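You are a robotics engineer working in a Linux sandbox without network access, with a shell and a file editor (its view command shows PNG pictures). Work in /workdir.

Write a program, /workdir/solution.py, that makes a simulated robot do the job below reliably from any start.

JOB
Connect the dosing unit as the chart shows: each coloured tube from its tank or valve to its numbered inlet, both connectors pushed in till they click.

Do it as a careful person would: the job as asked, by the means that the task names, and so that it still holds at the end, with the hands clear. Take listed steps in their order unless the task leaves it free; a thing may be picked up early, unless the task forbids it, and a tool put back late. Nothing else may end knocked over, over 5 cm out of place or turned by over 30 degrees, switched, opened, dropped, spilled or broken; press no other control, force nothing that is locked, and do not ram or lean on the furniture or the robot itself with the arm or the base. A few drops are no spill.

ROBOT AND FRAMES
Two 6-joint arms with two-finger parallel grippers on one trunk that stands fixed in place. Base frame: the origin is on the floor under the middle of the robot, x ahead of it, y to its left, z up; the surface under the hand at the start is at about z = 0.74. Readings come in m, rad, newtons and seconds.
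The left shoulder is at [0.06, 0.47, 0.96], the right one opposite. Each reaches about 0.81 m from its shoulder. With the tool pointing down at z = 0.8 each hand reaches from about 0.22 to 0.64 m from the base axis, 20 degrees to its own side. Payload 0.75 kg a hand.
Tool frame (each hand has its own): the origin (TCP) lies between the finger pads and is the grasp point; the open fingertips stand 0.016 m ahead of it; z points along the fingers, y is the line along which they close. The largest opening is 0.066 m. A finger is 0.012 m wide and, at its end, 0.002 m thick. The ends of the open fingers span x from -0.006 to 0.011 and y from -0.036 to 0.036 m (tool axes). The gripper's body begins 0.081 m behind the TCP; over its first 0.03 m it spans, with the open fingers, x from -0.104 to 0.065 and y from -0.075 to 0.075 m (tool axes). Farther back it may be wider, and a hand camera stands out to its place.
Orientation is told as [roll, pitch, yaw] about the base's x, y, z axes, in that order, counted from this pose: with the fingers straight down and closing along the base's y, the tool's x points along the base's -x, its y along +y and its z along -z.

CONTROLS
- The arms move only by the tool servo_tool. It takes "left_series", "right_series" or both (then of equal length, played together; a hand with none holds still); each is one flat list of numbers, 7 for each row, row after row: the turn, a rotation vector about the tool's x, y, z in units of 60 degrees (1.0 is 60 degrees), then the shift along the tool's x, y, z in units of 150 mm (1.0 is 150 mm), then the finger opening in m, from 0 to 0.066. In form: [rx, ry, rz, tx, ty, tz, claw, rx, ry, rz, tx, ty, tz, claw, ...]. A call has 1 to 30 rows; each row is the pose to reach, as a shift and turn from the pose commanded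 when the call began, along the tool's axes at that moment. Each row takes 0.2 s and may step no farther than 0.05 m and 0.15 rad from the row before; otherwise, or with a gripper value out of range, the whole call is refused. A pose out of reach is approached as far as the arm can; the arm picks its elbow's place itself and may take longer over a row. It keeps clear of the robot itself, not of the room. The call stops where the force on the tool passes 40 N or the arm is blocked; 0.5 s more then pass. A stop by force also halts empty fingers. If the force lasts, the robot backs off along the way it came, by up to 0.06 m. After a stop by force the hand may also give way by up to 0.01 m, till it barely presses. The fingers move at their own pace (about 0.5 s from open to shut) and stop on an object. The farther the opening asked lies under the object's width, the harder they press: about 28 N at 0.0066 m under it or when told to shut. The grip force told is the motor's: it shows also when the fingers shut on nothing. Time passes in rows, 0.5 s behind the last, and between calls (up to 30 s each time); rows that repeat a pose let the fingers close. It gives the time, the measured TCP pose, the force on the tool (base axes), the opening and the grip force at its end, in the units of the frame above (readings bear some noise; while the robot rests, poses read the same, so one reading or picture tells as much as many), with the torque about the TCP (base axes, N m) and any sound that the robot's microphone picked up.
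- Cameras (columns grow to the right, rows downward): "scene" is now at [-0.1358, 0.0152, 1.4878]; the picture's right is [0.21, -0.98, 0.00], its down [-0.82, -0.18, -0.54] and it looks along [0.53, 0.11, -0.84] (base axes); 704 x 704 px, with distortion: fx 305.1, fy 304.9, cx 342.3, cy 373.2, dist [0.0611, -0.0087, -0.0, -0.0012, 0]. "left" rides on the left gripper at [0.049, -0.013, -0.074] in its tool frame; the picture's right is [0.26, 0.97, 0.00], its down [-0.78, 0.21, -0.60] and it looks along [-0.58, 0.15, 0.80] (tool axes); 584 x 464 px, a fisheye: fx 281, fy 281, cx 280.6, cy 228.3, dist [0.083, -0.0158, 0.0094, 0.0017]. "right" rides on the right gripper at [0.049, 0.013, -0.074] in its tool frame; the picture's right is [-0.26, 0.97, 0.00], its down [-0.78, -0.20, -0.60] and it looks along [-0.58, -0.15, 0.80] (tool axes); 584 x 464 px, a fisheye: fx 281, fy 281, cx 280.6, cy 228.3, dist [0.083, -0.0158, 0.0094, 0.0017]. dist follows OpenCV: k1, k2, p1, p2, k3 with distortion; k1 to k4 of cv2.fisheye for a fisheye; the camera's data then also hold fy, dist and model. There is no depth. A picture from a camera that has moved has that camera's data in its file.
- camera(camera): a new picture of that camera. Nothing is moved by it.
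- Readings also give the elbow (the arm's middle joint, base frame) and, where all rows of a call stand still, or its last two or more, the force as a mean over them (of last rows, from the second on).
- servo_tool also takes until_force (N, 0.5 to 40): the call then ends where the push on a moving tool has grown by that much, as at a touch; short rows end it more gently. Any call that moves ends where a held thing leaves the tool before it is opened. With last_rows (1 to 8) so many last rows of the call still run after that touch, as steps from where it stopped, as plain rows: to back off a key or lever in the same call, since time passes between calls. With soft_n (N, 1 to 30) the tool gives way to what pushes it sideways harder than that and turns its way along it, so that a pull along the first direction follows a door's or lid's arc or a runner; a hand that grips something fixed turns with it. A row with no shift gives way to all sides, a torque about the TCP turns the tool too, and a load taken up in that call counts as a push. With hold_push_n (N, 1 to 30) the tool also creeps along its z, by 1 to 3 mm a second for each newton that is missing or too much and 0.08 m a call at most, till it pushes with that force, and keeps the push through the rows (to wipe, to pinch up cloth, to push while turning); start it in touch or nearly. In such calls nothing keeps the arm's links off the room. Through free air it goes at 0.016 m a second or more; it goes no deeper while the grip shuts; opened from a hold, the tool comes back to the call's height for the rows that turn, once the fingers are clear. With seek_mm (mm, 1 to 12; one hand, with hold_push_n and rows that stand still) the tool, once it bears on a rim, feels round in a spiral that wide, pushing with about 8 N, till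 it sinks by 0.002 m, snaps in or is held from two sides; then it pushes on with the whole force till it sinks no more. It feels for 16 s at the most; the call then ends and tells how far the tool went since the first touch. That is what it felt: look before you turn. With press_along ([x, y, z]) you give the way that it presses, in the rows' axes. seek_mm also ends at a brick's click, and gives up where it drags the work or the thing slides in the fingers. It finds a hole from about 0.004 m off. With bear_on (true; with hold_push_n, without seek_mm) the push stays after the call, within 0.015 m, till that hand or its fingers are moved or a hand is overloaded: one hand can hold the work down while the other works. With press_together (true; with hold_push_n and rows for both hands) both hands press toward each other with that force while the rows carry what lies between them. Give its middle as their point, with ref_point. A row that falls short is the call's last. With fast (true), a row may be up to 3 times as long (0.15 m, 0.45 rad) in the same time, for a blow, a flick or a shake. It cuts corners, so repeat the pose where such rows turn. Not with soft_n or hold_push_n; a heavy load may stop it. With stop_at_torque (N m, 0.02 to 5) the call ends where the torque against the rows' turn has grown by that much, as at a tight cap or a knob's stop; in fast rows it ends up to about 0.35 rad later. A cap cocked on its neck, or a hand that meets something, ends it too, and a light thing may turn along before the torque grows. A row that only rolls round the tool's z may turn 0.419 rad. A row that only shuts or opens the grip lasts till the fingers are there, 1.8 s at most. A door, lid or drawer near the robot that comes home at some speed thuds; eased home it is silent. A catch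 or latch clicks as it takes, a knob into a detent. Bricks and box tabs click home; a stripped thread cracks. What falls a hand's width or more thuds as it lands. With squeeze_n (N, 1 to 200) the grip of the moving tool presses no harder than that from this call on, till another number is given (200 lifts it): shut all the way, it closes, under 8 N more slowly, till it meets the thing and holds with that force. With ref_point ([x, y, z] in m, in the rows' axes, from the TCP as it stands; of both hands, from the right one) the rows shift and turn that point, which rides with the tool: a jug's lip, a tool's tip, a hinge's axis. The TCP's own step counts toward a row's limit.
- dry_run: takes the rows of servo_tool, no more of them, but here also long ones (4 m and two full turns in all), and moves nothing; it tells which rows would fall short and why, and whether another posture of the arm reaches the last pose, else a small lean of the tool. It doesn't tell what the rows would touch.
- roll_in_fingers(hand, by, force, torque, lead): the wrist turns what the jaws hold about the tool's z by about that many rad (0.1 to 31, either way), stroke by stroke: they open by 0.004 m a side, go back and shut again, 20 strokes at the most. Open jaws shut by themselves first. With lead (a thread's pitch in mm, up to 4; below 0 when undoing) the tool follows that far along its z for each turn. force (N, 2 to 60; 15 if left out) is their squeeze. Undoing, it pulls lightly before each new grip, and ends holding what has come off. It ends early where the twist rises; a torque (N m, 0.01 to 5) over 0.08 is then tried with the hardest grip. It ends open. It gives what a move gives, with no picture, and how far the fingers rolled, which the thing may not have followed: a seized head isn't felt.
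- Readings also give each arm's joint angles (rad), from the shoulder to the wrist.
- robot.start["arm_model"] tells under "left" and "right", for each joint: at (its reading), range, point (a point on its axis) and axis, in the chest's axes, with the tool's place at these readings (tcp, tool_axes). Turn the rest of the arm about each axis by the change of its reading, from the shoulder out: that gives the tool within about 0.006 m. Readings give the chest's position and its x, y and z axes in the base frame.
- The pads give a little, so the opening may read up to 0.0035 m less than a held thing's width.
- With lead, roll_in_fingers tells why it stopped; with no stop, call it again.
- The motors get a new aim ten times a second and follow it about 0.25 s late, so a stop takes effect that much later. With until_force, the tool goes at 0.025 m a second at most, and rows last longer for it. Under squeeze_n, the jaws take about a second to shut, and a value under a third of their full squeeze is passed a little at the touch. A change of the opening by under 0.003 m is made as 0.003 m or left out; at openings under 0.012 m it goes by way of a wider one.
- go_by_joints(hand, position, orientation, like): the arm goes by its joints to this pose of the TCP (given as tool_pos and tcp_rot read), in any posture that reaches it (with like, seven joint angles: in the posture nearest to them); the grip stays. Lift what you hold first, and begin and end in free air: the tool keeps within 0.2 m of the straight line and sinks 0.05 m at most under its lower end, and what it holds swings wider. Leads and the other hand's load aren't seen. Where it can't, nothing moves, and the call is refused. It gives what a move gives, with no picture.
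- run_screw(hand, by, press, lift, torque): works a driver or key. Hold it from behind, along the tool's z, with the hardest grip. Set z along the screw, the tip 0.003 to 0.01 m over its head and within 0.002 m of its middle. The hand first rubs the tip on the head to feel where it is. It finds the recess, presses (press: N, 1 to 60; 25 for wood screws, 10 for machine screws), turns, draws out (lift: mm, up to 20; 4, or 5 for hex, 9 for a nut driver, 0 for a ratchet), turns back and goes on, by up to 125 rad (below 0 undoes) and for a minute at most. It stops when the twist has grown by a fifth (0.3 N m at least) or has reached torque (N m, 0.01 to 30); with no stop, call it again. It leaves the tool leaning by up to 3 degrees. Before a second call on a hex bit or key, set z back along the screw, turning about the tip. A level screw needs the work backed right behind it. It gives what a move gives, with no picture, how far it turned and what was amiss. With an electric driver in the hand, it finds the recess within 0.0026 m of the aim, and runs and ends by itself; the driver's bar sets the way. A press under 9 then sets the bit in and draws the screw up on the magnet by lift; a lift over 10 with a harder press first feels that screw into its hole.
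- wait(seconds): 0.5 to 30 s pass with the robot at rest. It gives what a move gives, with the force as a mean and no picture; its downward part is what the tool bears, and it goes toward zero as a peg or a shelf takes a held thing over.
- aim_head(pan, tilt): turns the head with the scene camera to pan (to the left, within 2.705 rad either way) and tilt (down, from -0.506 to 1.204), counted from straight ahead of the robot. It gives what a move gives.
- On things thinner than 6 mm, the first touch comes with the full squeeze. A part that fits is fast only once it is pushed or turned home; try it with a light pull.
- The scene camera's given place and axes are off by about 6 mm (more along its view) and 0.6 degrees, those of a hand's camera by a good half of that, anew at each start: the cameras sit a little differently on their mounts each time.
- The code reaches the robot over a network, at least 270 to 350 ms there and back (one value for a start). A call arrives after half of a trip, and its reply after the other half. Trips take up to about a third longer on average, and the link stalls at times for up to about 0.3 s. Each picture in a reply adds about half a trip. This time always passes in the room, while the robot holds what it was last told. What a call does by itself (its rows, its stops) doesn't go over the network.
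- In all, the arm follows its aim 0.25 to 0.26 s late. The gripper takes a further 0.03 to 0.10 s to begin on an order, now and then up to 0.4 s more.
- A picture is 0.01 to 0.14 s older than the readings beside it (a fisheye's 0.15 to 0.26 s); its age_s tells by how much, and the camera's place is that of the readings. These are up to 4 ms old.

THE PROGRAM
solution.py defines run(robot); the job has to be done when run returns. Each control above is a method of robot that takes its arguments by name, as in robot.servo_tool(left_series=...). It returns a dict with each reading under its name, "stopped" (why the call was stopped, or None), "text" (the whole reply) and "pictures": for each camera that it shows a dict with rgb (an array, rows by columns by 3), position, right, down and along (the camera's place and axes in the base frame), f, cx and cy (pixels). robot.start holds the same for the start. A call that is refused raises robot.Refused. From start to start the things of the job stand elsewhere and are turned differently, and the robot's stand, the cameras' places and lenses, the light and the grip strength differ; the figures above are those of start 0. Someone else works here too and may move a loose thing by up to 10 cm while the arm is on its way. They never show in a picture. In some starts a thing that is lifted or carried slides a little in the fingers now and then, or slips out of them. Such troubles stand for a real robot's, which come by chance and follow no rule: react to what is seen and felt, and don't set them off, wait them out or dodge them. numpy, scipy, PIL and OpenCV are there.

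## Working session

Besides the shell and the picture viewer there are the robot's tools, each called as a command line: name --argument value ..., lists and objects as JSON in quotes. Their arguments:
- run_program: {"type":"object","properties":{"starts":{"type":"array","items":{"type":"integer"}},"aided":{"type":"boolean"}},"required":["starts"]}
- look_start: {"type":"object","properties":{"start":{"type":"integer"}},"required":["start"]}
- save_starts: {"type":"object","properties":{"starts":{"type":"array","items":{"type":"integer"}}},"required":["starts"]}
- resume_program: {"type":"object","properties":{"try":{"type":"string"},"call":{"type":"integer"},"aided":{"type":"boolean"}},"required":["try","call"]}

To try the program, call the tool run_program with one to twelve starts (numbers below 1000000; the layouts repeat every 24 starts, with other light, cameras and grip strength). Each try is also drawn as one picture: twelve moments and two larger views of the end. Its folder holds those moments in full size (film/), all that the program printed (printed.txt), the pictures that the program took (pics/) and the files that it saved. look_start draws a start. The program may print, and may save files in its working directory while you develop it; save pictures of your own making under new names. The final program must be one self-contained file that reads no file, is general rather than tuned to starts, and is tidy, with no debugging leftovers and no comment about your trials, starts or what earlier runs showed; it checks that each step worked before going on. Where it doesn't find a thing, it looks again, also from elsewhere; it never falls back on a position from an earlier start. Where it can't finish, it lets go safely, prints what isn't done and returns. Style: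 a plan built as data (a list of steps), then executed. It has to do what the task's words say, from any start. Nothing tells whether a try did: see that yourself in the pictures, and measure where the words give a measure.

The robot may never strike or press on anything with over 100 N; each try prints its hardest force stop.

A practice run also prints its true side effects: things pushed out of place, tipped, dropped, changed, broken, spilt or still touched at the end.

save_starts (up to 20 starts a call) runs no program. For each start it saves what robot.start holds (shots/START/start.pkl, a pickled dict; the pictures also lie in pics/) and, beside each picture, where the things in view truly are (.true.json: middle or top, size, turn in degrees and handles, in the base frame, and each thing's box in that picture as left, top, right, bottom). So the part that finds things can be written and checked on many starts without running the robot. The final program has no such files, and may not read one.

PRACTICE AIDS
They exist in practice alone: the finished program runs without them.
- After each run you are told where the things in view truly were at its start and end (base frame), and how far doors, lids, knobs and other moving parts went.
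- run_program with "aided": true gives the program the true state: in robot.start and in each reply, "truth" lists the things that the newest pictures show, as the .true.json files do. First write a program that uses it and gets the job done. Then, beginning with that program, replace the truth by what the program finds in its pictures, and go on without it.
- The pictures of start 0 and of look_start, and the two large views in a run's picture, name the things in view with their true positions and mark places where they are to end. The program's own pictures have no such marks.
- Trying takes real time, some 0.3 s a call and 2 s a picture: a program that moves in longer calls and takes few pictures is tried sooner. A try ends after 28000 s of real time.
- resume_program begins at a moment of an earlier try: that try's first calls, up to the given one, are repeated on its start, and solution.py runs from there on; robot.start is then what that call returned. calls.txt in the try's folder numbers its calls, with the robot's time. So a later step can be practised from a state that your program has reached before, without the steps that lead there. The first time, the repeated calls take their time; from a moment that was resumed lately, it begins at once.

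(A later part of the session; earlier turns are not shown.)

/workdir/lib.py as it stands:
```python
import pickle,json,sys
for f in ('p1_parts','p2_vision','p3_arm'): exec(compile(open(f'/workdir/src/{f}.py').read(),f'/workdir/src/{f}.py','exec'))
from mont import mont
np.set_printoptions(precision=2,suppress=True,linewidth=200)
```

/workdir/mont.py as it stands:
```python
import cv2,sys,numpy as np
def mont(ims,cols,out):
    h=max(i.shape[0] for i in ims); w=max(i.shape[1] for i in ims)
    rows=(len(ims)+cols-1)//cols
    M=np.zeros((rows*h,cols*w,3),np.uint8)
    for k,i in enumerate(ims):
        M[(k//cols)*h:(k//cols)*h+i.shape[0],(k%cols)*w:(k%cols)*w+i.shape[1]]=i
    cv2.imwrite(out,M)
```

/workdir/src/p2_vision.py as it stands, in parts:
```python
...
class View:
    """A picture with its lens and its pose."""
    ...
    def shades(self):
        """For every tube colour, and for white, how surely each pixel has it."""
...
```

View /workdir/v/a.png

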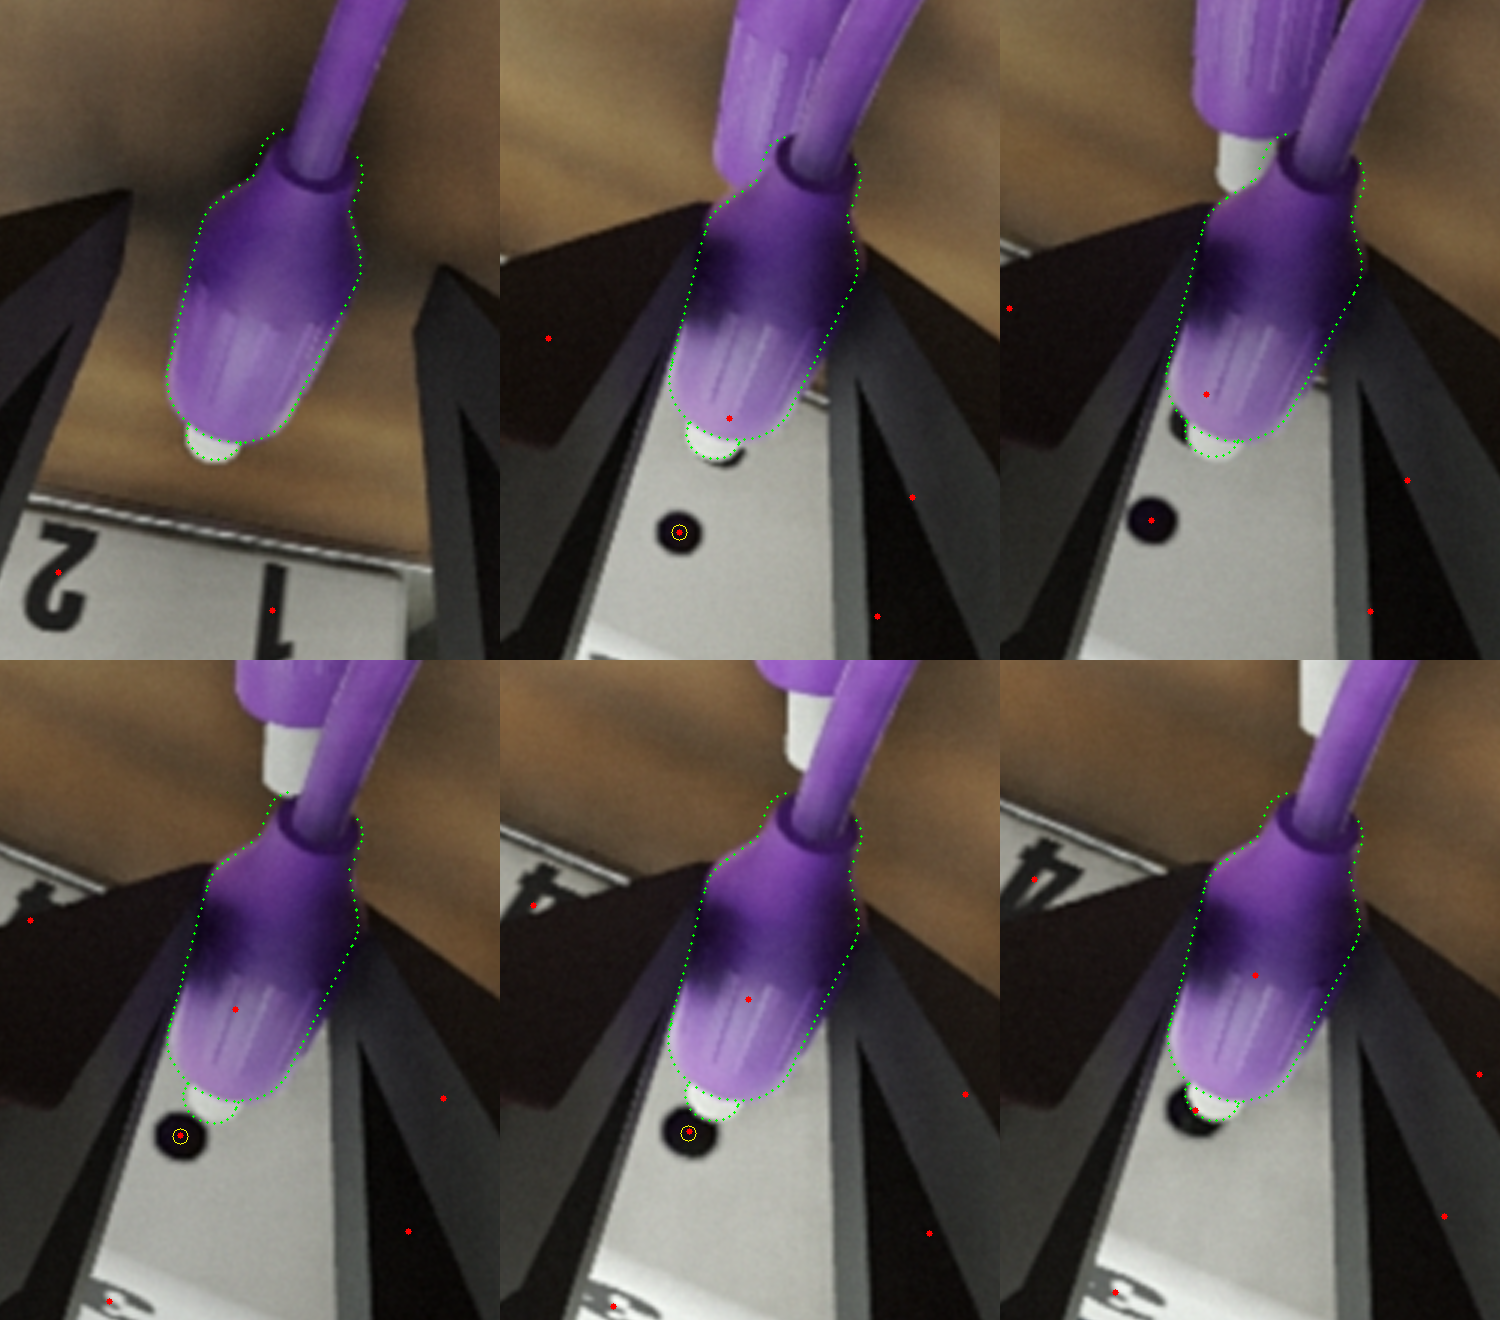

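```bash
cd /workdir && cat > t17.py <<'E'
from lib import *
from PIL import Image
import glob
ims=[]
L=pickle.load(open('runs/013_start0/log.pkl','rb'))
P=[o['pictures']['left'] for o in L[1:] if 'left' in o.get('pictures',{})]
for p in (P[0],P[3]):
    v=View(p);s=ndimage.uniform_filter(v.shades['purple'],31);s[:150]=0;r,c=np.unravel_index(s.argmax(),s.shape)
    ims.append(cv2.resize((255*(p['rgb'][r-70:r+70,c-50:c+50]/255.)**.7).astype(np.uint8),None,fx=7,fy=7,interpolation=cv2.INTER_CUBIC))
Image.fromarray(np.hstack(ims)).save('v/a.png')
E
python t17.py; cat t5.py | head -60
```

```text
exec(open('t4.py').read().split("for st in SH:")[0])
CAMS,CON,ORG=pickle.load(open('t4.pkl','rb'))
STS=list(CON)
TR={st:np.array([c[0] for c in CON[st]]) for st in STS}
def setmarks():
    for i in range(len(MARKS)): MARKS[i]=(P3[i].copy(),)+MARKS[i][1:]
for it in range(4):
    cams=[c for c in CAMS if len(c.M)>=6]
    P0=[(c.pos.copy(),c.R.copy()) for c in cams];L0=P3.copy();C0={st:list(CON[st]) for st in STS}
    nL=72;nC=len(STS)*33
    def f(x,sp=False):
        P3[:]=L0+x[:nL].reshape(-1,3);r=[];dep=[]
        r.append(np.r_[P3[:10,0],P3[:10,2],P3[3:8,1]-PY[3:8],P3[10:15,0]]/1e-4*.3);dep.append(list(range(nL)))
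        for s,st in enumerate(STS):
            b=nL+33*s;y=x[b:b+30].reshape(10,3);off=x[b+30:b+33]
            CON[st]=[(np.r_[C[:2]+q[:2],TR[st][0,2]+off[2]],turn(Z*q[2])@a) for (C,a),q in zip(C0[st],y)]
            r.append(np.r_[((np.array([c[0] for c in CON[st]])-TR[st]-off)[:,:2]/3e-4).ravel()*.2,off/.003*.2,y[:,2]]);dep.append(list(range(b,b+33)))
        for k,c in enumerate(cams):
            b=nL+nC+6*k;c.pos=P0[k][0]+x[b:b+3];c.R=turn(x[b+3:b+6])@P0[k][1];own=list(range(b,b+6));s=STS.index(c.st)
            for i,m in c.M.items(): r.append((c.proj(P3[i])-m[0])*(1 if i<20 else .3));dep.append(own+[3*i,3*i+1,3*i+2])
            for j,o,n,e in c.obs: r.append(.15*((c.proj(pts(c.pos,*CON[c.st][j],PROF,o))-e)*n).sum(1));dep.append(own+[nL+33*s+3*j+t for t in range(3)]+[nL+33*s+32])
        if sp:
            S=lil_matrix((sum(map(len,r)),len(x)));i=0
            for a,d in zip(r,dep): S[i:i+len(a),d]=1;i+=len(a)
            return S
        return np.concatenate(r)
    x0=np.zeros(nL+nC+6*len(cams));S=f(x0,True).tocsc()
    from scipy.optimize._numdiff import approx_derivative,group_columns
    import scipy.sparse as sp,scipy.sparse.linalg as sl
    g=group_columns(S);x=x0
    for k in range(3):
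        r=f(x);J=approx_derivative(f,x,sparsity=(S,g),method='2-point',abs_step=1e-6);w=1/(1+(r/.4)**2)
        H=(J.T@sp.diags(w)@J).toarray();x=x-np.linalg.solve(H+np.eye(len(x))*100,J.T@(w*r))
    r=f(x);print(it,len(cams),np.median(np.abs(r)),[x[nL+33*s+30:nL+33*s+33]*1e3 for s in range(6)]);setmarks()
    for st in STS:
        for side in('left','right'):
            cs=[c for c in CAMS if c.st==st and c.pose[0]==side]
            sc=[sum(len(o[1]) for o in c.obs)/60+len(c.M) for c in cs];b=cs[int(np.argmax(sc))];d,D=b.pos-b.nom[0],b.R@b.nom[1].T
            for c in cs:
                if len(c.M)<6 or not c.obs: c.pos=c.nom[0]+d;c.R=D@c.nom[1]
                c.M,c.obs=refine(c,c.nom[0]+d,D@c.nom[1],.003,.02,CON[st],(10,7,6,5,5))
print(P3*1e3)
for i in range(24):
    a=np.array([c.M[i][1:] for c in CAMS if i in c.M]);e=np.array([c.proj(P3[i])-c.M[i][0] for c in CAMS if i in c.M])
    print(i,len(a),np.percentile(a,10,axis=0),np.median(a,0),np.percentile(a,90,axis=0),'err',np.median(np.abs(e)).round(2))
for c in CAMS: print(c.st,c.pose[0],len(c.M),len(c.obs),(c.pos-c.nom[0])*1e3,np.degrees(rotvec(c.R@c.nom[1].T)))
pickle.dump((CAMS,CON,ORG,P3),open('t5.pkl','wb'))
```

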